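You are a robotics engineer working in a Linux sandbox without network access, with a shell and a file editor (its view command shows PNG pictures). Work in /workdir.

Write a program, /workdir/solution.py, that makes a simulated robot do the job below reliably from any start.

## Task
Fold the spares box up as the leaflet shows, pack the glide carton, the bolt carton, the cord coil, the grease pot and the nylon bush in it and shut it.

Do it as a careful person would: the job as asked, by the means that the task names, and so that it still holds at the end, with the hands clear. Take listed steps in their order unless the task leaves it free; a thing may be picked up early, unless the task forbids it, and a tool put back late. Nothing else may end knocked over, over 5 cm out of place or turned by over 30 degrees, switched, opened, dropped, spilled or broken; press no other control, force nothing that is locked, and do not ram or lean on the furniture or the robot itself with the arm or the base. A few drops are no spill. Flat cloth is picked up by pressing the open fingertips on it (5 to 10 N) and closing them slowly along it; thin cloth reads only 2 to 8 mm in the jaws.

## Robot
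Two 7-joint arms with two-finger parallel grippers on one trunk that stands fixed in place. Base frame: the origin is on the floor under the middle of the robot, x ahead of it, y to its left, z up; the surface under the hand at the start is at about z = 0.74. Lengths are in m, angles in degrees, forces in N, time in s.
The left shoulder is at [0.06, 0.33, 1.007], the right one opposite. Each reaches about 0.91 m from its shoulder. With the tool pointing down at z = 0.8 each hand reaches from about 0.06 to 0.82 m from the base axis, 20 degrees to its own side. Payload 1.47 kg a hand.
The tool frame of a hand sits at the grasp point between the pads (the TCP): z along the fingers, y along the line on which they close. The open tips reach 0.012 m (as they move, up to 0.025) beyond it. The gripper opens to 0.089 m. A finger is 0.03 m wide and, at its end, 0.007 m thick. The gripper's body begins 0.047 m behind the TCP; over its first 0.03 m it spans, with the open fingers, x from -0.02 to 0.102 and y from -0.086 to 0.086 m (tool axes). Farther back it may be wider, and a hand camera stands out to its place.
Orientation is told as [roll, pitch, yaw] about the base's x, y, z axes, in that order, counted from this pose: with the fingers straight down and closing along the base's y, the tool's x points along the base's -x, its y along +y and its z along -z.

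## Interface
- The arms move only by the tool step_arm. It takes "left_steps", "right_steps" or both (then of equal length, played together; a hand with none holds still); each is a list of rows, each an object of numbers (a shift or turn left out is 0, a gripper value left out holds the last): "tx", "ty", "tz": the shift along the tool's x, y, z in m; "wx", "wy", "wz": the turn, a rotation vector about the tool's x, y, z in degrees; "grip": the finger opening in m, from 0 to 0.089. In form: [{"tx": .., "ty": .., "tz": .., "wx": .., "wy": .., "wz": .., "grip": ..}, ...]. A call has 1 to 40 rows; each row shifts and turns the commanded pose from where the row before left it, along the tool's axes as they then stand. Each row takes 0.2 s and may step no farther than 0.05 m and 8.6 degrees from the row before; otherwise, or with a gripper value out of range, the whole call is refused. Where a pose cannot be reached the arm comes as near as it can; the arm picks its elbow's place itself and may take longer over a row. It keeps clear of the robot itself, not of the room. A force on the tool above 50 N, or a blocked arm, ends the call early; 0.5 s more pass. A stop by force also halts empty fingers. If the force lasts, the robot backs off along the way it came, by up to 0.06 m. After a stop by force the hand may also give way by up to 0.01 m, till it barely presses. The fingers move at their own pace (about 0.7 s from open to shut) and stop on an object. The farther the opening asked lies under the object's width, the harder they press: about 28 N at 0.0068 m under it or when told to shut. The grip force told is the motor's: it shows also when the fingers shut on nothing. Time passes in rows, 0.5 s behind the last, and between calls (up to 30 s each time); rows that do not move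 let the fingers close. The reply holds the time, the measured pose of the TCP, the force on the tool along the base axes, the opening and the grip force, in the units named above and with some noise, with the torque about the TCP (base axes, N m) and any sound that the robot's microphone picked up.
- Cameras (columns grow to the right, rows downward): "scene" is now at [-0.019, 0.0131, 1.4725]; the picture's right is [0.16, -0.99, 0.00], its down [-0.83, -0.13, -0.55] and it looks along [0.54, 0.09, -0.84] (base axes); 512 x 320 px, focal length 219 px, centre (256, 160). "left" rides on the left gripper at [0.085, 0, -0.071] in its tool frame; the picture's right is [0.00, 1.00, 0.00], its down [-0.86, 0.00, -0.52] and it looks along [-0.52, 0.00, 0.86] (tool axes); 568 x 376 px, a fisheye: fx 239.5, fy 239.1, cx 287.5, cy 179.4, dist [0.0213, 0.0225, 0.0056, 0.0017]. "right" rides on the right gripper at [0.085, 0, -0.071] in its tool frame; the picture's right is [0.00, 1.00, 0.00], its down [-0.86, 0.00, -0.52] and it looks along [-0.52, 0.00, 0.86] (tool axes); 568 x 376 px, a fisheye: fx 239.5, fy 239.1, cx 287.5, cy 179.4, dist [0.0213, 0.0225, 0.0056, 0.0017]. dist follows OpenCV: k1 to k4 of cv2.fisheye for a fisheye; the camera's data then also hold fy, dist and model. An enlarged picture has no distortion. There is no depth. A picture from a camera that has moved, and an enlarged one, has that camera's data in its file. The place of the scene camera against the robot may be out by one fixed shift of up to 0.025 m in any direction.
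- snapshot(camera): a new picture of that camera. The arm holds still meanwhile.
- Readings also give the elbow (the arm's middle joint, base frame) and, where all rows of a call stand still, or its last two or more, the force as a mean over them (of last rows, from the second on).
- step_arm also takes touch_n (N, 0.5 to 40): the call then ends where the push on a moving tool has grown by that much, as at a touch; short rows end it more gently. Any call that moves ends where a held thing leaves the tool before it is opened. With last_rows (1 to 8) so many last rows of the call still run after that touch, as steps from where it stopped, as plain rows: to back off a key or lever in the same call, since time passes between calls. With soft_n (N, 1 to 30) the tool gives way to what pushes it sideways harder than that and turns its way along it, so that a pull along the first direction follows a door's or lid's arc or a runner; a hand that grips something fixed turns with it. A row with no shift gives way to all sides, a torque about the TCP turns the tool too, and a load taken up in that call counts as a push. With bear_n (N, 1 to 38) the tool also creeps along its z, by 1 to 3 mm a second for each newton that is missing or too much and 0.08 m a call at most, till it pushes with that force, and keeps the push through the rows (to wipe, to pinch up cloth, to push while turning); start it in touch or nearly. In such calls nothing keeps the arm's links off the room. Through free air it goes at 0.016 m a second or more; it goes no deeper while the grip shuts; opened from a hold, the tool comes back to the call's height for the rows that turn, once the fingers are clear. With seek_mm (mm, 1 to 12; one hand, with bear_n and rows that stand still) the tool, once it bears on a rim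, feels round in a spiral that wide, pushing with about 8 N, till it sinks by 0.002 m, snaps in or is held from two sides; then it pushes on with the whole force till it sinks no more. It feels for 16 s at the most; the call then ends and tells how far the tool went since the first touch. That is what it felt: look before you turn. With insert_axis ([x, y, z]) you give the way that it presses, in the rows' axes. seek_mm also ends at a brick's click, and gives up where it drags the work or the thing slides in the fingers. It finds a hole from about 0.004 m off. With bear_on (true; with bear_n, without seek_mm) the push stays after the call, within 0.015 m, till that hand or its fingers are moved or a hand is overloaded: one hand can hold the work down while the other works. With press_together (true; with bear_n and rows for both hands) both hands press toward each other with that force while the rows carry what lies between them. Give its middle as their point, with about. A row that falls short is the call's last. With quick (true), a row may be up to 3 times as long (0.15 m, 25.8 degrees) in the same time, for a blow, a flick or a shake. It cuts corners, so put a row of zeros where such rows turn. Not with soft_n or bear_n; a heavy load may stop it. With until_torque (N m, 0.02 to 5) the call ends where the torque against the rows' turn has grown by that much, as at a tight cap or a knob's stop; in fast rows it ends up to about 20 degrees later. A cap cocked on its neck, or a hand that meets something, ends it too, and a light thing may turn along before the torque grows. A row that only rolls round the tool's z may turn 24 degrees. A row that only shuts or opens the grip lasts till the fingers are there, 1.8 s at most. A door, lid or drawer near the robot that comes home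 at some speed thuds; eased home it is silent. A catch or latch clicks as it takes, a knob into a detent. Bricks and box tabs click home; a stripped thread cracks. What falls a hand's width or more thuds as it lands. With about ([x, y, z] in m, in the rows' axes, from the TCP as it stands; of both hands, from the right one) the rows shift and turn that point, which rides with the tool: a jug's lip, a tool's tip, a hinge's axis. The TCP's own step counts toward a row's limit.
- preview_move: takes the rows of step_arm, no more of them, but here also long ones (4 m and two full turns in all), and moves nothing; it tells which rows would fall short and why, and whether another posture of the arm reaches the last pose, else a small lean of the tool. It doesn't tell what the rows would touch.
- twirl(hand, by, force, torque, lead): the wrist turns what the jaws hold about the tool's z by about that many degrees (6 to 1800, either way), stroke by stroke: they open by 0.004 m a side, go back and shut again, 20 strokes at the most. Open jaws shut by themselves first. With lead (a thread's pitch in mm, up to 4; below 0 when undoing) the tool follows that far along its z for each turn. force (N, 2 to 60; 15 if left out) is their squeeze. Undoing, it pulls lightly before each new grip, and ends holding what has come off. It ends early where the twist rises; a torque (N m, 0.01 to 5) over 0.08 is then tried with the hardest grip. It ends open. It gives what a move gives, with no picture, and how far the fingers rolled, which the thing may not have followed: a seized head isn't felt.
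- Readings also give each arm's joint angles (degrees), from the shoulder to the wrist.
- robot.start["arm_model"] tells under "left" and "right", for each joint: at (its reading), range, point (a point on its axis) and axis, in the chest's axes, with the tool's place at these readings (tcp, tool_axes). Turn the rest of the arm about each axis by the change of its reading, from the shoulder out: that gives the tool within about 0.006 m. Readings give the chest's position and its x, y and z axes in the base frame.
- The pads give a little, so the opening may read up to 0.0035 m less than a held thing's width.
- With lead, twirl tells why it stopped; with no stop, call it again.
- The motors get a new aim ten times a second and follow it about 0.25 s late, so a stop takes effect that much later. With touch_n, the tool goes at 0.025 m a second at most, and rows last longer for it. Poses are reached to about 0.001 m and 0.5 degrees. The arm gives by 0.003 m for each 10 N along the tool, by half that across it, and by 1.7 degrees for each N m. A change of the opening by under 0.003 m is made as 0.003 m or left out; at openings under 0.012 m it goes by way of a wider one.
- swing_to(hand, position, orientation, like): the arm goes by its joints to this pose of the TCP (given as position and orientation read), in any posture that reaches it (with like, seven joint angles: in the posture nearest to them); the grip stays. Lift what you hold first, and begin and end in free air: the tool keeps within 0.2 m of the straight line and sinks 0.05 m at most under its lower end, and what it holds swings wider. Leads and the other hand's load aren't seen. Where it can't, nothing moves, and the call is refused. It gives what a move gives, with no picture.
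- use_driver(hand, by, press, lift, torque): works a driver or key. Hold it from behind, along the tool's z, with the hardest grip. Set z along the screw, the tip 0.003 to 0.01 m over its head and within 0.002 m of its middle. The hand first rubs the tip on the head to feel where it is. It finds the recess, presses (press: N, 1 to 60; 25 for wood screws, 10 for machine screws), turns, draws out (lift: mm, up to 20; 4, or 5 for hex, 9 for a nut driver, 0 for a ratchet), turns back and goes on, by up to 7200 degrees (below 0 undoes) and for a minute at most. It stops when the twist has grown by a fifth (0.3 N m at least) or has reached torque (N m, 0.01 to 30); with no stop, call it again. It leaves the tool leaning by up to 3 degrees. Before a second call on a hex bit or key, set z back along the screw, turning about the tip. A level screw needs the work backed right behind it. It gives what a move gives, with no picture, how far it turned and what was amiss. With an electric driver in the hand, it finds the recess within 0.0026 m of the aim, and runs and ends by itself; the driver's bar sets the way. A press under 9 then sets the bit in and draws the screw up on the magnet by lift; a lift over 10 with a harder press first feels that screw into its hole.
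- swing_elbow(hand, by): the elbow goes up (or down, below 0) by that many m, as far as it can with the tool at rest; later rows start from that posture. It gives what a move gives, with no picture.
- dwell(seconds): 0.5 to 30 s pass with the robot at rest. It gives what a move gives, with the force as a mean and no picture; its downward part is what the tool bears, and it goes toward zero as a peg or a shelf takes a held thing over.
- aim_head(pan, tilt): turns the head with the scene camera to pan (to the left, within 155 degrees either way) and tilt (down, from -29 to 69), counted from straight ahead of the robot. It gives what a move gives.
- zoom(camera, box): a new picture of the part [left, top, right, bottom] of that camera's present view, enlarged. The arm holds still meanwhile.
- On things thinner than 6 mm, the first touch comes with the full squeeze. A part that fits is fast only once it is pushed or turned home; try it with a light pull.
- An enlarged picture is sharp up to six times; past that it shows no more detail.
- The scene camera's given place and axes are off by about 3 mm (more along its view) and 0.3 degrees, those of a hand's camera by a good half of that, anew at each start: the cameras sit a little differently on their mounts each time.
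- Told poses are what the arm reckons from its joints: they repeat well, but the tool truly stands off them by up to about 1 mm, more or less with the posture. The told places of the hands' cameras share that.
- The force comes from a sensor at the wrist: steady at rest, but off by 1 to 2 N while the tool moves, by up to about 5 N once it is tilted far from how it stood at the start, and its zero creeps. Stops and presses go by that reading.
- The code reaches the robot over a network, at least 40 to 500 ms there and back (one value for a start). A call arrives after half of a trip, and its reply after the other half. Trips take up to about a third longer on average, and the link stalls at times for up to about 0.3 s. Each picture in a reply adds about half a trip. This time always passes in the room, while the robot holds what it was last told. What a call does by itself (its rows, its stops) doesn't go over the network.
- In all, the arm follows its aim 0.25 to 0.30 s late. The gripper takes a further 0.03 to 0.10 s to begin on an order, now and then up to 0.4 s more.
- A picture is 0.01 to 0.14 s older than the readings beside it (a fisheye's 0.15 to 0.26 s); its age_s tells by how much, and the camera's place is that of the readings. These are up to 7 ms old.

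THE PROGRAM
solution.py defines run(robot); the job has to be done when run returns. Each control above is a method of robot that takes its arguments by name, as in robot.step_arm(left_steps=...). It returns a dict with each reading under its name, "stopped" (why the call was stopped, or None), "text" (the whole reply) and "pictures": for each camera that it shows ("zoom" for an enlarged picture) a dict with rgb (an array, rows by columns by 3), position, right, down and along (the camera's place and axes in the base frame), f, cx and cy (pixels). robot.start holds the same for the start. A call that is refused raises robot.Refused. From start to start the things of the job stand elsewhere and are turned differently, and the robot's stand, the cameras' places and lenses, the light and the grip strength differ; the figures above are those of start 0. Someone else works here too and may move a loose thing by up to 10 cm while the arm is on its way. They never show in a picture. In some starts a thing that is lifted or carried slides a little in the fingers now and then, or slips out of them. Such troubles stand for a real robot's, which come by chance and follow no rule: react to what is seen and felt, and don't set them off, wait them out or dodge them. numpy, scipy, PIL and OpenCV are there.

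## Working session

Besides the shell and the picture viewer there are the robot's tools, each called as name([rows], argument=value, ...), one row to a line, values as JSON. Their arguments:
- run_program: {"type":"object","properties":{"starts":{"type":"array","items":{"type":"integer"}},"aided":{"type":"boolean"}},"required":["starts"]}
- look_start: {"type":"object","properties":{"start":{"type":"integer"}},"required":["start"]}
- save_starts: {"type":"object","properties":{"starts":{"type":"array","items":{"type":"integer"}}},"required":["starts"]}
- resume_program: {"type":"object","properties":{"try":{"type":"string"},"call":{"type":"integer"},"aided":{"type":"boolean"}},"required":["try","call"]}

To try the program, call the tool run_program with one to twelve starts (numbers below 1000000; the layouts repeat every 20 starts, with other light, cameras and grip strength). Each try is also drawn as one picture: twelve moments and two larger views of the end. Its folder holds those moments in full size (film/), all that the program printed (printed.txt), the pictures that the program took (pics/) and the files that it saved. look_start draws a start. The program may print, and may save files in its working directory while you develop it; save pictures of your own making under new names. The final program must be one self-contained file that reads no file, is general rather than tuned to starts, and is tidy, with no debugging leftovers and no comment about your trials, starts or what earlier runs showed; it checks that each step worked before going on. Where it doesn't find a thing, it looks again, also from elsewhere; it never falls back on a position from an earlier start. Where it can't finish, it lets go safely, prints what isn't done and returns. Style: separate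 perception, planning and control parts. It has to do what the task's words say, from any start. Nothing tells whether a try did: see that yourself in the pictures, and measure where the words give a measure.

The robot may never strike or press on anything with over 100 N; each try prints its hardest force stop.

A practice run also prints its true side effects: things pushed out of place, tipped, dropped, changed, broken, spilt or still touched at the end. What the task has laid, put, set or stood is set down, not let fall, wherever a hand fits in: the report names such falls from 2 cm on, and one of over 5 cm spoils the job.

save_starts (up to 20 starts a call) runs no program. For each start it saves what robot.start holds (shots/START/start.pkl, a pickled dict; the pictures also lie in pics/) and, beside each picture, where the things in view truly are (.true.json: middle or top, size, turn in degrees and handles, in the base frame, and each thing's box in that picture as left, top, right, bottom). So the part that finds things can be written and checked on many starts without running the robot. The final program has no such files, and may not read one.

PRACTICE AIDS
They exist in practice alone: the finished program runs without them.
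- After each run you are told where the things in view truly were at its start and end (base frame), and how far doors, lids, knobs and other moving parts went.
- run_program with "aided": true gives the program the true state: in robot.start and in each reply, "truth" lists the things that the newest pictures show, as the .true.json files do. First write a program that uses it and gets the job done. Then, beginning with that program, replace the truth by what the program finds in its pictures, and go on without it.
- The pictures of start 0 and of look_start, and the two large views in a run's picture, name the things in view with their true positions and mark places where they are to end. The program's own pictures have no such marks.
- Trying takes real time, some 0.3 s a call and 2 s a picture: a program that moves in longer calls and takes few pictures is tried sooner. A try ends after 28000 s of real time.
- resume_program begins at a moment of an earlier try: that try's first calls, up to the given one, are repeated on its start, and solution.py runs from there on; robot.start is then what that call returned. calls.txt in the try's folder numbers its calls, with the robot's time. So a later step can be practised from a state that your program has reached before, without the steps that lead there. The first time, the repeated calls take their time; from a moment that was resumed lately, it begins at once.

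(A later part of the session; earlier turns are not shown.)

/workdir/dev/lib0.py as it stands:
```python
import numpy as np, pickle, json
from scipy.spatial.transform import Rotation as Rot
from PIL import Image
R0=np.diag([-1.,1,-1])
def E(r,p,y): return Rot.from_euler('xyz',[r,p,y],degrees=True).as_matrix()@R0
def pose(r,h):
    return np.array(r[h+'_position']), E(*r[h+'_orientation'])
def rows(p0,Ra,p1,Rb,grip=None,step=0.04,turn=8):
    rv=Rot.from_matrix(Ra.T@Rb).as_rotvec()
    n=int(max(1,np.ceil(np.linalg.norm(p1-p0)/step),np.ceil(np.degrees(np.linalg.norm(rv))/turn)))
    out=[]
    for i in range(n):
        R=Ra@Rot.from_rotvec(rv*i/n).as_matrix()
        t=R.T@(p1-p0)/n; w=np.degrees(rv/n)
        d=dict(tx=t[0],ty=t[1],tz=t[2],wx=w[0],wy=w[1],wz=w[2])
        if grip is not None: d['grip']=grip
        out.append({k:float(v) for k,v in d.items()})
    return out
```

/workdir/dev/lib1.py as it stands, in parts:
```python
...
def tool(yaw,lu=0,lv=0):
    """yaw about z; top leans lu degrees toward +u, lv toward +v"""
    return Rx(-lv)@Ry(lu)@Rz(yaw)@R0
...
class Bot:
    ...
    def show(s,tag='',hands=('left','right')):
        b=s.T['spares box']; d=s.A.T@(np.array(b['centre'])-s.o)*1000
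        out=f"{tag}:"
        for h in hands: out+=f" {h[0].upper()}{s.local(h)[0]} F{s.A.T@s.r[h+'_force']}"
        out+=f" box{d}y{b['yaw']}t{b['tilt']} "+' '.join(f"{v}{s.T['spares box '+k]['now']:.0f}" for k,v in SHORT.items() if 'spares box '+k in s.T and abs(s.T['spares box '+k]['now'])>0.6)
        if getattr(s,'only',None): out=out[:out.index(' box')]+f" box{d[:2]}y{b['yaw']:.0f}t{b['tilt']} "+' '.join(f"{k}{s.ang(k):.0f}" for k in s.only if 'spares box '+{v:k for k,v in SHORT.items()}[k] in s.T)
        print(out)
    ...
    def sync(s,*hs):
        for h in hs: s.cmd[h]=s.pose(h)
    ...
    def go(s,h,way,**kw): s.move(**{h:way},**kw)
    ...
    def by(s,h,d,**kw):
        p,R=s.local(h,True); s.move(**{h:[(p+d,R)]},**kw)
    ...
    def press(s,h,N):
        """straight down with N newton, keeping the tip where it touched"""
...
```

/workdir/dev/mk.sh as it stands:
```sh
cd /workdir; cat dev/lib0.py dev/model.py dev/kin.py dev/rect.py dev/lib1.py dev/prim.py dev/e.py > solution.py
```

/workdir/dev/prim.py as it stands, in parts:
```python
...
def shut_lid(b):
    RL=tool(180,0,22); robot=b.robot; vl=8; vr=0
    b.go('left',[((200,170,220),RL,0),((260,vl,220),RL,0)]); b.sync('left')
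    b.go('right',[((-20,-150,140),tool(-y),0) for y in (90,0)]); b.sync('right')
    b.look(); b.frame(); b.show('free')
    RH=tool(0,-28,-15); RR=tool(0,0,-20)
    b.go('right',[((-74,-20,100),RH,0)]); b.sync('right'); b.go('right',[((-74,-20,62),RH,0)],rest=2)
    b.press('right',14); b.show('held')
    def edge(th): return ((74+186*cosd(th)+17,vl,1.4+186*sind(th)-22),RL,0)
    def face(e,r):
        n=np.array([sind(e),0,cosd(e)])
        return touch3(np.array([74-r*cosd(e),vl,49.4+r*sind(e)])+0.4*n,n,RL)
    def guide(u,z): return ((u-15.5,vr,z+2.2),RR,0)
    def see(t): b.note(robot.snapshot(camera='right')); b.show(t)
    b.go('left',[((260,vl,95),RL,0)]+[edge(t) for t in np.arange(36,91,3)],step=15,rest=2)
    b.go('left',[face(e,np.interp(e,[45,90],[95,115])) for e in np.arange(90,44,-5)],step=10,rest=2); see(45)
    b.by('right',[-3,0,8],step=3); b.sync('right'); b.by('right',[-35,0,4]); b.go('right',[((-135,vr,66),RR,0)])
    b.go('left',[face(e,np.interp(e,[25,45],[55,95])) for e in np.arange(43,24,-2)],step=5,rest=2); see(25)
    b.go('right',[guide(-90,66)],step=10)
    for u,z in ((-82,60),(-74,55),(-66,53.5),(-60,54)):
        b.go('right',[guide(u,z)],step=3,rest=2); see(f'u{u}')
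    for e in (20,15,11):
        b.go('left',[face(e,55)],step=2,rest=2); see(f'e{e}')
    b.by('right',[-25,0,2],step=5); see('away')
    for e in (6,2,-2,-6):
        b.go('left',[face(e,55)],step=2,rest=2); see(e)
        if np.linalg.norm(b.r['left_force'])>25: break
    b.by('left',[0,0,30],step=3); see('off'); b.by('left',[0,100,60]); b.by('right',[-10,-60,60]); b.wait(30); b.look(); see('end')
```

resume_program(try="039_start12", call=277, aided=true)

```text
start 12: the program ran to its end; ended at 812 s after 52 calls; force stops 0; side effects: spares box is still touched; picture: runs/040_start12/film.png
truly, at the start (base frame, m): spares box middle [0.454, 0.195, 0.741], turned -91.0 degrees; glide carton middle [0.504, -0.051, 0.759], turned -92.0 degrees; spares box inside top [0.455, 0.195, 0.743], turned -91.0 degrees; bolt carton middle [0.501, -0.144, 0.759], turned -92.0 degrees; cord coil middle [0.588, -0.099, 0.758], turned -92.0 degrees; grease pot middle [0.419, -0.048, 0.759], turned -92.0 degrees; nylon bush middle [0.416, -0.138, 0.759], turned -92.0 degrees; spares board middle [0.503, -0.096, 0.744], turned -92.0 degrees; spares box front wall middle [0.355, 0.197, 0.741], turned to -0.0 degrees (shut 90.0, open 0.0); spares box wall top middle [0.328, 0.197, 0.741], turned to -0.0 degrees (shut 90.0, open 0.0); spares box right side middle [0.452, 0.085, 0.741], turned to 0.0 degrees (shut 90.0, open 0.0); spares box left side middle [0.455, 0.306, 0.741], turned to 0.0 degrees (shut 90.0, open 0.0); spares box inner wall middle [0.301, 0.197, 0.741], turned to -0.0 degrees (shut 90.0, open 0.0); spares box right front ear middle [0.352, 0.086, 0.741], turned to -0.0 degrees (shut 90.0, open 0.0); spares box back wall middle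 [0.552, 0.194, 0.741], turned to -0.0 degrees (shut 90.0, open 0.0); spares box left front ear middle [0.355, 0.307, 0.741], turned to -0.0 degrees (shut 90.0, open 0.0)
truly, at the end (base frame, m): spares box middle [0.214, 0.103, 0.75], turned -69.0 degrees; glide carton middle [0.504, -0.051, 0.759], turned -92.0 degrees; spares box inside top [0.216, 0.104, 0.751], turned -69.0 degrees; bolt carton middle [0.501, -0.144, 0.759], turned -92.0 degrees; cord coil middle [0.588, -0.099, 0.758], turned -92.0 degrees; grease pot middle [0.419, -0.048, 0.759], turned -92.0 degrees; nylon bush middle [0.416, -0.138, 0.759], turned -92.0 degrees; spares box right lid wing middle [0.382, 0.094, 0.83], turned to 92.6 degrees (shut 90.0, open 0.0); spares box lid flap middle [0.401, 0.197, 0.869], turned to 58.6 degrees (shut 90.0, open 0.0); spares box lid middle [0.365, 0.171, 0.802], turned to 22.2 degrees (shut 90.0, open 0.0); spares box right back ear middle [0.302, 0.076, 0.768], turned to 94.7 degrees (shut 90.0, open 0.0); spares box right side middle [0.248, 0.029, 0.788], turned to 90.9 degrees (shut 90.0, open 0.0); spares box back wall middle [0.303, 0.136, 0.743], turned to 36.3 degrees (shut 90.0, open 0.0); spares box left lid wing middle [0.325, 0.243, 0.803], turned to 95.5 degrees (shut 90.0, open 0.0); spares box left back ear middle [0.26, 0.185, 0.749], turned to 94.9 degrees (shut 90.0, open 0.0); spares box wall top middle [0.156, 0.091, 0.812], turned to 89.7 degrees (shut 90.0, open 0.0)
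truly, parts that move: spares box front wall turns from 90 (shut) to 0 (open) degrees: -0 at the start, -0 to 89.4 on the way, 89.4 at the end; spares box wall top turns from 90 (shut) to 0 (open) degrees: -0 at the start, -0 to 89.9 on the way, 89.7 at the end; spares box right side turns from 90 (shut) to 0 (open) degrees: 0 at the start, 0 to 91.6 on the way, 90.9 at the end; spares box left side turns from 90 (shut) to 0 (open) degrees: 0 at the start, 0 to 89.2 on the way, 89.2 at the end; spares box inner wall turns from 90 (shut) to 0 (open) degrees: -0 at the start, -0 to 89.4 on the way, 89.4 at the end; spares box right front ear turns from 90 (shut) to 0 (open) degrees: -0 at the start, -0 to -0 on the way, -0 at the end; spares box back wall turns from 90 (shut) to 0 (open) degrees: -0 at the start, -0 to 45 on the way, 36.3 at the end; spares box left front ear turns from 90 (shut) to 0 (open) degrees: -0 at the start, -0 to 89.6 on the way, 89.6 at the end
free: L[260.2  10.9 220.2] F[ 0.2 -0.3 -0.5] R[ -19.7 -149.8  140.4] F[0.5 0.1 0.2] box[0.  0.4]y-90t0 BW40 LID0 LW96 RW93 FL58
held: L[260.1  10.8 220.3] F[ 0.1 -0.5 -0.3] R[-72.2 -20.1  51.7] F[-0.4 -2.1 14.3] box[0.  1.4]y-90t0 BW40 LID0 LW96 RW93 FL58
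45: L[ 16.5   7.  126.2] F[ 0.8 -0.8  0.7] R[-72.4 -19.9  51.7] F[ 0.   0.3 13.6] box[0.  1.4]y-90t0 BW40 LID44 LW96 RW93 FL58
25: L[27.7  6.9 82.2] F[ 0.9 -0.1  3.1] R[-135.8    0.4   66.2] F[ 0.6 -0.1  0.2] box[-126.1  -10.4]y-84t0 BW40 LID35 LW96 RW93 FL94
u-82: L[27.9  6.9 82. ] F[ 0.7 -0.2  2.6] R[-98.4   0.9  62.1] F[ 0.6 -0.   0.3] box[-126.1  -10.4]y-84t0 BW44 LID35 LW96 RW93 FL94
u-74: L[27.9  6.9 82. ] F[ 0.7 -0.2  2.6] R[-89.9   0.5  56.7] F[0.2 0.1 0.2] box[-127.1  -10.4]y-84t0 BW44 LID35 LW96 RW93 FL94
u-66: L[28.   7.2 81.9] F[ 2.5 -0.2  2.4] R[-82.5   1.   55.6] F[-1.2 -0.3  0.2] box[-126.1  -10.4]y-83t0 BW44 LID35 LW96 RW93 FL94
u-60: L[29.3  8.2 81.8] F[5.7 0.8 1.9] R[-78.2   1.3  55.8] F[-4.8 -0.5  0.4] box[-126.1  -11.4]y-83t0 BW45 LID33 LW96 RW93 FL94
e20: L[28.3  8.4 79.4] F[ 7.6 -0.1  6.1] R[-79.2   1.   54.8] F[-5.3  0.1 -1.4] box[-126.1  -11.4]y-82t0 BW40 LID40 LW96 RW93 FL91
e15: L[26.6  8.6 74.9] F[8.2 0.9 8.1] R[-80.2   0.2  53.4] F[-6.  -0.4 -3.7] box[-126.1  -12.4]y-82t6 BW37 LID50 LW96 RW93 FL86
e11: L[21.4  7.1 66.2] F[ 0.7 -0.5  0.6] R[-75.9   0.4  56. ] F[ 0.4 -0.   0.1] box[-181.5  -55.9]y-69t3 BW33 LID26 LW96 RW93 FL71
away: L[21.5  7.2 66.2] F[ 0.4 -0.3  0.4] R[-100.6    0.8   58.1] F[0.5 0.1 0.2] box[-181.5  -55.9]y-69t3 BW33 LID26 LW96 RW93 FL71
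6: L[19.8  7.5 60.1] F[ 0.8 -0.4  1.1] R[-101.1    0.3   58. ] F[ 0.8 -0.1  0.3] box[-184.6  -59.8]y-68t5 BW33 LID26 LW96 RW93 FL77
2: L[18.9  6.5 55.5] F[ 1.1 -0.   1.1] R[-101.1    0.3   58. ] F[ 0.8 -0.2  0.3] box[-188.6  -62.8]y-68t8 BW33 LID27 LW96 RW93 FL79
-2: L[19.1  6.7 50.3] F[ 0.2 -0.6 -0.3] R[-101.1    0.3   58. ] F[ 0.5 -0.   0.4] box[-203.7  -75.7]y-69t16 BW36 LID22 LW96 RW93 FL59
-6: L[19.5  7.1 48.7] F[ 0.1 -0.3 -0.4] R[-101.1    0.3   58. ] F[ 0.6 -0.2  0.3] box[-203.7  -75.7]y-69t16 BW36 LID22 LW96 RW93 FL59
off: L[19.3  7.3 78.2] F[ 0.2 -0.6 -0.4] R[-101.1    0.3   58. ] F[ 0.5 -0.3  0.3] box[-204.7  -75.7]y-69t16 BW36 LID22 LW96 RW93 FL59
end: L[ 19.2 106.8 137.9] F[ 0.2 -0.7 -0.4] R[-111.1  -59.4  117.8] F[ 0.7 -0.3  0.6] box[-205.7  -75.6]y-69t16 BW36 LID22 LW96 RW93 FL59
```

```bash
cd /workdir
python3 - <<'EOF'
s=open('dev/prim.py').read()
s=s.replace("RH=tool(0,-28,-15)","RH=tool(0,-25,-25)").replace("((-74,-20,100),RH,0)","((-74,-70,100),RH,0)").replace("((-74,-20,62),RH,0)","((-74,-70,64),RH,0)").replace("b.press('right',14); b.show('held')","b.press('right',20); b.show('held')").replace("vl=8; vr=0","vl=0; vr=0")
a="""    b.by('right',[-3,0,8],step=3); b.sync('right'); b.by('right',[-35,0,4]); b.go('right',[((-135,vr,66),RR,0)])
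"""
c="""    b.go('left',[face(e,np.interp(e,[25,45],[55,95])) for e in np.arange(43,24,-2)],step=5,rest=2); see(25)
"""
s=s.replace(a+c,c+"""    b.by('right',[-3,-3,10],step=3); b.sync('right'); b.by('right',[-50,0,4]); b.go('right',[((-135,vr,66),RR,0)]); see('front')
""")
open('dev/prim.py','w').write(s)
EOF
sh dev/mk.sh
```

```text
(no output)
```

resume_program(try="039_start12", call=277, aided=true)

```text
start 12: the program ran to its end; ended at 811 s after 52 calls; force stops 0; side effects: none; picture: runs/041_start12/film.png
truly, at the start (base frame, m): spares box middle [0.454, 0.195, 0.741], turned -91.0 degrees; glide carton middle [0.504, -0.051, 0.759], turned -92.0 degrees; spares box inside top [0.455, 0.195, 0.743], turned -91.0 degrees; bolt carton middle [0.501, -0.144, 0.759], turned -92.0 degrees; cord coil middle [0.588, -0.099, 0.758], turned -92.0 degrees; grease pot middle [0.419, -0.048, 0.759], turned -92.0 degrees; nylon bush middle [0.416, -0.138, 0.759], turned -92.0 degrees; spares board middle [0.503, -0.096, 0.744], turned -92.0 degrees; spares box front wall middle [0.355, 0.197, 0.741], turned to -0.0 degrees (shut 90.0, open 0.0); spares box wall top middle [0.328, 0.197, 0.741], turned to -0.0 degrees (shut 90.0, open 0.0); spares box right side middle [0.452, 0.085, 0.741], turned to 0.0 degrees (shut 90.0, open 0.0); spares box left side middle [0.455, 0.306, 0.741], turned to 0.0 degrees (shut 90.0, open 0.0); spares box inner wall middle [0.301, 0.197, 0.741], turned to -0.0 degrees (shut 90.0, open 0.0); spares box right front ear middle [0.352, 0.086, 0.741], turned to -0.0 degrees (shut 90.0, open 0.0); spares box back wall middle [0.552, 0.194, 0.741], turned to -0.0 degrees (shut 90.0, open 0.0); spares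 box left front ear middle [0.355, 0.307, 0.741], turned to -0.0 degrees (shut 90.0, open 0.0)
truly, at the end (base frame, m): spares box middle [0.413, 0.182, 0.741], turned -89.0 degrees; glide carton middle [0.504, -0.051, 0.759], turned -92.0 degrees; spares box inside top [0.415, 0.182, 0.743], turned -89.0 degrees; bolt carton middle [0.501, -0.144, 0.759], turned -92.0 degrees; cord coil middle [0.588, -0.099, 0.758], turned -92.0 degrees; grease pot middle [0.419, -0.048, 0.759], turned -92.0 degrees; nylon bush middle [0.416, -0.138, 0.759], turned -92.0 degrees; spares box wall top middle [0.342, 0.181, 0.79], turned to 89.7 degrees (shut 90.0, open 0.0); spares box left lid wing middle [0.417, 0.262, 0.768], turned to 95.2 degrees (shut 90.0, open 0.0); spares box front wall middle [0.339, 0.181, 0.766], turned to 89.4 degrees (shut 90.0, open 0.0); spares box left side middle [0.412, 0.268, 0.766], turned to 89.7 degrees (shut 90.0, open 0.0); spares box inner wall middle [0.346, 0.181, 0.766], turned to 89.5 degrees (shut 90.0, open 0.0); spares box left back ear middle [0.483, 0.242, 0.766], turned to 89.7 degrees (shut 90.0, open 0.0); spares box right side middle [0.414, 0.096, 0.766], turned to 91.0 degrees (shut 90.0, open 0.0); spares box right lid wing middle [0.419, 0.1, 0.768], turned to 92.4 degrees (shut 90.0, open 0.0); spares box lid middle [0.42, 0.182, 0.786], turned to 94.9 degrees (shut 90.0, open 0.0)
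truly, parts that move: spares box front wall turns from 90 (shut) to 0 (open) degrees: -0 at the start, -0 to 90 on the way, 89.4 at the end; spares box wall top turns from 90 (shut) to 0 (open) degrees: -0 at the start, -0 to 89.7 on the way, 89.7 at the end; spares box right side turns from 90 (shut) to 0 (open) degrees: 0 at the start, 0 to 91.2 on the way, 91 at the end; spares box left side turns from 90 (shut) to 0 (open) degrees: 0 at the start, 0 to 89.7 on the way, 89.7 at the end; spares box inner wall turns from 90 (shut) to 0 (open) degrees: -0 at the start, -0 to 89.5 on the way, 89.5 at the end; spares box right front ear turns from 90 (shut) to 0 (open) degrees: -0 at the start, -0 to -0 on the way, -0 at the end; spares box back wall turns from 90 (shut) to 0 (open) degrees: -0 at the start, -0 to 90.7 on the way, 87.6 at the end; spares box left front ear turns from 90 (shut) to 0 (open) degrees: -0 at the start, -0 to -0 on the way, -0 at the end
free: L[260.    2.4 220.4] F[ 0.4 -0.5 -0.1] R[ -19.7 -149.6  140. ] F[0.3 0.4 0.2] box[0.  0.4]y-90t0 BW40 LID0 LW96 RW93 FL58
held: L[259.9   2.5 220.7] F[ 0.1 -0.7 -0.4] R[-73.1 -70.4  51.5] F[-1.1 -2.4 20.3] box[0.  0.4]y-90t0 BW40 LID0 LW96 RW93 FL58
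45: L[ 16.1  -0.4 125.9] F[0.9 0.3 0.4] R[-73.  -69.9  51.3] F[-1.5 -2.6 20.5] box[0.  1.4]y-89t0 BW91 LID44 LW96 RW93 FL58
25: L[28.5 -0.3 81.1] F[ 0.4 -0.8  1.4] R[-73.  -69.8  51.3] F[-1.4 -2.1 20.3] box[0.  1.4]y-89t0 BW91 LID64 LW96 RW93 FL58
front: L[28.7 -0.3 80.9] F[ 0.9 -1.   0.7] R[-134.3    0.4   67. ] F[1.2 0.2 0.4] box[-3.   1.4]y-89t0 BW91 LID63 LW96 RW93 FL58
u-82: L[29.2 -0.2 81.2] F[ 2.  -0.5  1.7] R[-97.6   0.4  62.8] F[-0.5 -0.7  0.3] box[-3.   1.4]y-89t0 BW90 LID62 LW96 RW93 FL69
u-74: L[29.1 -0.3 81.7] F[ 2.6 -0.5  2.9] R[-89.5   0.6  57.8] F[-1.2 -0.5  0.5] box[-3.   1.4]y-89t0 BW91 LID61 LW96 RW93 FL85
u-66: L[29.5 -0.1 82.2] F[ 3.1 -0.6  3.7] R[-82.5   0.6  55.6] F[-2.4  0.3  0.5] box[-3.   1.4]y-89t0 BW90 LID61 LW96 RW93 FL96
u-60: L[29.8 -0.2 82.7] F[ 3.3 -0.7  4.7] R[-76.9   0.5  56. ] F[-2.4  0.1  0.4] box[-3.   1.4]y-89t0 BW90 LID60 LW96 RW93 FL104
e20: L[26.8 -0.2 77.2] F[3.2 0.5 3.2] R[-75.7   0.4  56.5] F[-1.8 -0.6  0.6] box[-3.   1.4]y-89t0 BW91 LID66 LW96 RW93 FL109
e15: L[25.3 -0.3 72.8] F[ 3.4 -0.4  6.1] R[-76.9   0.5  55.7] F[-2.9 -0.3  0.2] box[-3.   1.4]y-89t0 BW90 LID71 LW96 RW93 FL108
e11: L[24.8 -0.3 69.2] F[ 4.4 -0.3  7.1] R[-78.    0.5  55.4] F[-4.   0.   0.3] box[-3.   1.4]y-89t0 BW90 LID74 LW96 RW93 FL106
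away: L[21.7 -0.6 65.9] F[ 1.2 -0.   1.5] R[-100.7    0.5   58.9] F[ 0.7 -0.2  0.5] box[-4.   0.4]y-89t0 BW90 LID78 LW96 RW93 FL97
6: L[20.5 -0.1 59.6] F[ 1.3 -0.5  1.5] R[-100.5    0.4   58.8] F[ 0.6 -0.2  0.2] box[-5.   1.4]y-89t0 BW89 LID85 LW96 RW93 FL93
2: L[19.3 -0.2 54.6] F[ 0.6 -0.1  0.7] R[-100.5    0.4   58.7] F[ 0.7 -0.   0.2] box[-6.   1.5]y-89t0 BW88 LID91 LW96 RW93 FL89
-2: L[19.7 -0.3 52. ] F[-1.  -0.4  3.4] R[-100.5    0.3   58.8] F[ 0.7 -0.2  0.4] box[-6.   1.5]y-89t0 BW87 LID93 LW96 RW93 FL86
-6: L[19.8 -0.4 50.3] F[-1.7 -0.3  5.6] R[-100.6    0.3   58.8] F[ 0.7 -0.   0.3] box[-6.   1.5]y-89t0 BW88 LID95 LW95 RW93 FL85
off: L[19.7 -0.4 78.2] F[ 0.4 -0.5 -0.5] R[-100.4    0.4   58.7] F[ 0.6 -0.3  0.2] box[-6.   1.5]y-89t0 BW88 LID95 LW95 RW93 FL85
end: L[ 19.6  99.6 137.7] F[ 0.4 -0.6 -0.4] R[-110.5  -59.7  118. ] F[ 1.  -0.   0.4] box[-6.   1.5]y-89t0 BW88 LID95 LW95 RW92 FL85
```

```bash
cd /workdir
cp dev/prim.py dev/prim_041.py
python3 - <<'EOF'
import pickle,json,numpy as np
from PIL import Image
ims=[]
for n in range(20):
    s=pickle.load(open(f'shots/{n}/start.pkl','rb'))
    T={t['name']:t for t in json.load(open(f'shots/{n}/pics/000_scene.true.json'))['things']}
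    b=T.get('spares box',{}); bo=T.get('spares board',{})
    print(n,np.round(s['left_position'],2),np.round(s['right_position'],2),np.round(s['left_joint angles']).astype(int),np.round(s['right_joint angles']).astype(int),b.get('centre'),b.get('yaw'),bo.get('centre'),bo.get('yaw'),s['chest position'][2])
    ims.append(s['pictures']['scene']['rgb'][20:240,90:410])
Image.fromarray(np.vstack([np.hstack(ims[i*5:i*5+5]) for i in range(4)])).save('pics/sheet20.png')
EOF
```

```text
0 [0.47 0.19 0.98] [ 0.57 -0.3   0.99] [  37   -8  -17  124   -3   64 -159] [ 114  -41  -89  101  -42   82 -148] [0.467, 0.153, 0.741] -64.0 None None 1.0071
1 [0.48 0.22 0.97] [ 0.5  -0.24  1.  ] [  95  -25  -72  122  -25   68 -146] [  76   -9  -62  117   -9   68 -162] [0.47, 0.198, 0.741] -77.0 None None 1.0069
2 [0.43 0.18 1.07] [ 0.42 -0.2   1.07] [  39  -17  -14  117   -4   80 -154] [  81  -30  -47  118  -22   84 -139] [0.48, 0.196, 0.741] -101.0 [0.491, -0.095, 0.744] -84.0 1.0071
3 [0.43 0.17 1.03] [ 0.59 -0.28  0.98] [  40  -14  -14  121   -4   73 -153] [ -59   38   83  100  -38   78 -149] [0.476, 0.17, 0.741] -92.0 [0.478, -0.099, 0.744] -95.0 1.0069
4 [0.43 0.18 1.02] [ 0.43 -0.18  1.  ] [  39  -16  -15  124   -4   71 -154] [  82  -25  -51  126  -21   72 -140] [0.482, 0.2, 0.741] -108.0 [0.489, -0.102, 0.744] -86.0 1.0071
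5 [0.43 0.17 1.03] [ 0.43 -0.18  1.06] [  39  -16  -15  123   -4   72 -154] [  83  -28  -48  117  -21   82 -139] [0.538, 0.222, 0.741] -77.0 [0.471, -0.098, 0.744] -95.0 1.0071
6 [0.46 0.23 1.  ] [ 0.43 -0.17  1.06] [  78  -24  -55  123  -21   72 -148] [  84  -25  -50  116  -19   81 -139] [0.507, 0.187, 0.741] -76.0 None None 1.0069
7 [0.37 0.13 1.08] [ 0.42 -0.2   1.02] [  61  -24  -23  120   -9   82 -138] [  80  -31  -49  126  -24   77 -139] [0.565, 0.206, 0.741] -107.0 [0.468, -0.102, 0.744] -83.0 1.0069
8 [0.57 0.3  1.02] [ 0.42 -0.19  1.01] [ 115  -49  -81   97  -48   92 -144] [  82  -28  -50  125  -22   75 -139] [0.452, 0.189, 0.741] -102.0 [0.492, -0.096, 0.744] -88.0 1.007
9 [0.41 0.21 1.08] [ 0.44 -0.13  1.03] [  53  -24  -27  118  -11   83 -151] [  55  -10  -25  117   -5   73 -149] [0.469, 0.214, 0.741] -57.0 [0.481, -0.094, 0.744] -90.0 1.0069
10 [0.42 0.19 1.06] [ 0.43 -0.16  1.08] [  39  -18  -15  119   -5   78 -154] [  85  -23  -50  113  -18   83 -140] [0.514, 0.196, 0.741] -92.0 [0.504, -0.097, 0.744] -87.0 1.0073
11 [0.4  0.23 1.04] [ 0.42 -0.19  1.04] [  37  -26  -17  128   -7   77 -157] [  81  -29  -48  122  -22   79 -139] [0.561, 0.212, 0.741] -92.0 [0.477, -0.105, 0.744] -86.0 1.0069
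12 [0.42 0.19 1.08] [ 0.51 -0.18  0.99] [  38  -19  -14  117   -5   81 -155] [ -64   30   95  112  -31   74 -139] [0.454, 0.195, 0.741] -91.0 [0.503, -0.096, 0.744] -92.0 1.007
13 [0.41 0.2  1.04] [ 0.38 -0.1   1.07] [  38  -21  -16  124   -6   76 -155] [  49  -17  -11  117   -3   80 -141] [0.494, 0.22, 0.741] -86.0 [0.498, -0.097, 0.744] -93.0 1.0069
14 [0.43 0.16 1.03] [ 0.42 -0.2   1.01] [  40  -14  -14  120   -3   73 -153] [  81  -30  -50  127  -24   75 -138] [0.507, 0.209, 0.741] -71.0 [0.494, -0.1, 0.744] -93.0 1.0069
15 [0.43 0.18 1.07] [ 0.42 -0.19  1.06] [  39  -17  -14  116   -4   80 -154] [  82  -30  -47  119  -22   83 -139] [0.471, 0.158, 0.741] -88.0 [0.491, -0.094, 0.744] -82.0 1.007
16 [0.44 0.15 1.  ] [ 0.42 -0.2   1.06] [  40  -11  -13  124   -3   67 -152] [  81  -31  -47  120  -23   83 -139] [0.512, 0.21, 0.741] -101.0 None None 1.0072
17 [0.47 0.26 0.99] [ 0.42 -0.2   1.06] [  86  -32  -64  123  -30   75 -145] [  81  -31  -47  119  -22   84 -139] [0.509, 0.202, 0.741] -88.0 None None 1.007
18 [0.42 0.19 1.04] [ 0.44 -0.23  1.07] [  39  -18  -15  124   -5   74 -154] [  94  -42  -56  116  -34   91 -134] [0.559, 0.185, 0.741] -64.0 [0.48, -0.094, 0.744] -82.0 1.007
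19 [0.43 0.16 1.02] [ 0.43 -0.17  1.  ] [  40  -13  -14  122   -3   70 -153] [  83  -24  -51  125  -20   72 -140] [0.485, 0.186, 0.741] -108.0 [0.472, -0.097, 0.744] -89.0 1.0069
```

View /workdir/pics/sheet20.png

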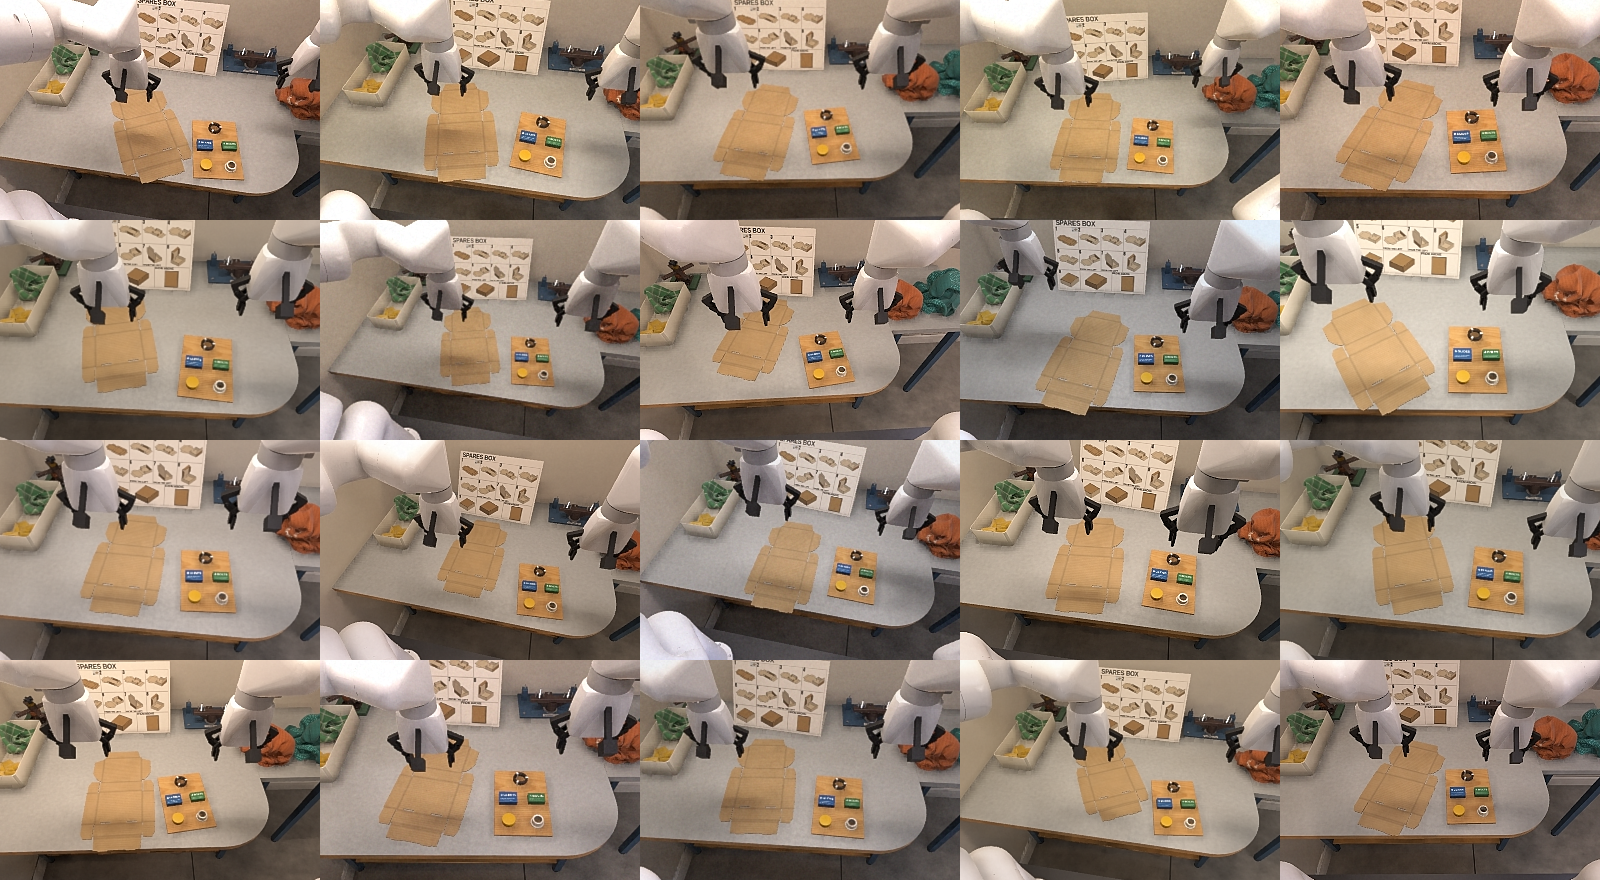

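```bash
cd /workdir; for r in 028 029; do echo == $r; sed -n '/^def run/,$p' runs/${r}_start12/solution.py; cat runs/${r}_start12/printed.txt | cut -c1-150; done; python3 -c "
import pickle
s=pickle.load(open('shots/0/start.pkl','rb')); print(s['arm_model']['left']['range']); print(s.keys()); print({k:v for k,v in s['pictures']['left'].items() if k!='rgb'})"
```

```text
== 028
def run(robot):
    b=Bot(robot); b.look(); b.frame(); b.only='LS LFE RFE FW WT IW'.split()
    b.go('left',[((-60,120,130),None)])
    pinch_wall(b,-1,42); b.frame()
    front_roll(b)
in: L[-180.7   20.     2.9] F[-3.7  0.9 -0.3] box[ 3.6 -1.8]y-90t5 LS79 LFE94 RFE94 FW0 WT-0 IW-0
flat: L[-180.2   20.     3.1] F[-2.7  1.3 -0.9] box[ 2.6 -1.8]y-90t0 LS79 LFE94 RFE94 FW8 WT4 IW4
A: L[-81.9  18.9  78.4] F[-1.3 -0.5  1. ] box[ 2.6 -0.8]y-91t0 LS79 LFE94 RFE94 FW85 WT7 IW6
B50: L[-47.6  18.9  72.9] F[-4.3  0.3  1.3] box[4.6 0.2]y-91t0 LS79 LFE97 RFE111 FW91 WT37 IW12
B95: L[-32.1  17.6  50.6] F[-0.  -1.   4.3] box[2.6 0.2]y-91t0 LS85 LFE98 RFE100 FW91 WT58 IW38
open: L[-63.5  18.1  52. ] F[ 1.4 -1.4  2.7] box[0.6 0.2]y-90t0 LS86 LFE89 RFE94 FW83 WT68 IW37
strad: L[-53.8  18.6  37. ] F[-1.2 -0.3  0.9] box[0.6 0.2]y-90t0 LS86 LFE93 RFE94 FW86 WT70 IW35
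C128: L[-56.5  18.5  25.1] F[-0.6  0.1  2.1] box[0.6 0.2]y-90t0 LS89 LFE93 RFE93 FW90 WT90 IW36
0.038 2.1
C158: L[-64.5  18.5  19.3] F[-0.9  0.3  2.7] box[0.6 0.2]y-90t0 LS90 LFE90 RFE90 FW89 WT97 IW58
0.0229 3.2
C188: L[-67.2  18.4  19.2] F[ 3.7 -1.   2.1] box[-1.4  0.2]y-90t0 LS90 LFE90 RFE90 FW89 WT94 IW66
0.0204 25.4
squeeze: L[-67.4  18.5  19.6] F[ 3.2 -0.8  2.6] box[-1.4  0.2]y-90t0 LS90 LFE90 RFE90 FW89 WT93 IW67
0.0199 25.3
open: L[-70.   18.6  18.4] F[ 1.8 -1.7  2.2] box[-1.4  0.2]y-90t0 LS90 LFE90 RFE90 FW89 WT94 IW62
== 029
def run(robot):
    b=Bot(robot); b.look(); b.frame(); b.only='LS LFE RFE FW WT IW'.split(); W='left'
    R=tool(270); v=20
    def P(g,z): return (np.array([-75.4+g/2,v,z]),R,g)
    def rep(t): b.show(t,[W]); print('   ',b.r['left_grip_width'],b.r['left_gripper_force'],[round(b.ang(k),1) for k in ('FW','WT','IW')])
    b.go(W,[P(30,17),P(34,9)],step=3,rest=2); rep('low')
    for g in (28,24,21,18,15):
        b.go(W,[P(g,9)],rest=3); rep(g)
    b.zoom_at('left',(-65,40,10),70)
    b.go(W,[(P(14,9)[0],R,0)],rest=3); rep('shut')
    b.go(W,[(P(12,15)[0],R,0)],step=1,rest=3); rep('up')
    b.go(W,[(P(12,9)[0],R,0)],step=1,rest=3); rep('down')
    b.go(W,[(P(14,12)[0],R,36)],rest=3); rep('open')
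low: L[-58.8  19.9   9.2] F[-3.2  0.   6.8] box[ 0.  -0.2]y-90t0 LS90 LFE91 RFE90 FW90 WT97 IW53
    0.0353 2.6 [89.5, 97.1, 52.7]
28: L[-62.6  19.8   8.6] F[-2.3  0.   4.8] box[ 0.  -0.2]y-90t0 LS90 LFE90 RFE90 FW90 WT97 IW60
    0.0269 3.9 [89.7, 97.1, 59.9]
24: L[-63.   19.8   8.3] F[-0.9  0.3  4. ] box[ 0.  -0.2]y-90t0 LS90 LFE90 RFE90 FW90 WT97 IW61
    0.026 6.1 [89.5, 96.8, 61.0]
21: L[-64.8  19.8   8.5] F[0.3 0.1 3.1] box[ 0.  -0.2]y-90t0 LS90 LFE90 RFE90 FW89 WT93 IW68
    0.0239 12.1 [88.7, 92.7, 67.8]
18: L[-65.6  19.9   8.6] F[ 1.3 -2.5  2.3] box[ 0.  -0.2]y-90t0 LS89 LFE90 RFE90 FW89 WT88 IW75
    0.0225 14.1 [88.6, 87.7, 75.2]
15: L[-67.2  20.3   8.8] F[ 2.3 -2.3  1.7] box[-1.  -0.2]y-90t0 LS89 LFE90 RFE90 FW89 WT82 IW85
    0.0195 16.0 [88.7, 81.5, 84.8]
shut: L[-69.   20.1   9.3] F[-1.6 -1.3  7.3] box[-1.  -0.2]y-90t0 LS88 LFE90 RFE90 FW89 WT73 IW98
    0.0155 21.8 [89.2, 73.4, 98.0]
up: L[-70.7  20.6  12. ] F[-2.5 -1.  -5.1] box[ 1.  -0.2]y-90t1 LS88 LFE90 RFE90 FW90 WT71 IW109
    0.0097 28.1 [89.9, 71.0, 109.2]
down: L[-69.6  19.9   8.9] F[-4.6  1.   4.7] box[ 2.  -0.2]y-90t0 LS88 LFE90 RFE90 FW90 WT71 IW109
    0.0097 27.8 [90.0, 71.3, 108.9]
open: L[-68.1  20.   10.6] F[ 0.1 -0.5 -0.5] box[ 0.  -1.2]y-90t0 LS88 LFE90 RFE90 FW90 WT76 IW103
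    0.0363 0.1 [89.6, 75.7, 103.2]
[[-175.0, 175.0], [-116.0, 118.0], [-175.0, 175.0], [-3.0, 181.0], [-175.0, 175.0], [-95.0, 178.0], [-175.0, 175.0]]
dict_keys(['stopped', 'text', 'clock', 'left_position', 'left_orientation', 'left_force', 'left_torque', 'left_grip_width', 'left_gripper_force', 'left_joint angles', 'left_elbow', 'right_position', 'right_orientation', 'right_force', 'right_torque', 'right_grip_width', 'right_gripper_force', 'right_joint angles', 'right_elbow', 'chest position', 'chest axes', 'head pan, tilt', 'pictures', 'arm_model'])
{'position': array([0.3823, 0.1943, 1.0477]), 'right': array([ 3.1e-03,  1.0e+00, -8.0e-04]), 'down': array([ 0.8559, -0.0023,  0.5171]), 'along': array([ 0.5171, -0.0023, -0.8559]), 'f': 239.5, 'cx': 287.5, 'cy': 179.4, 'fy': 239.1, 'dist': array([0.0213, 0.0225, 0.0056, 0.0017]), 'model': 'fisheye', 'age_s': 0.228}
```

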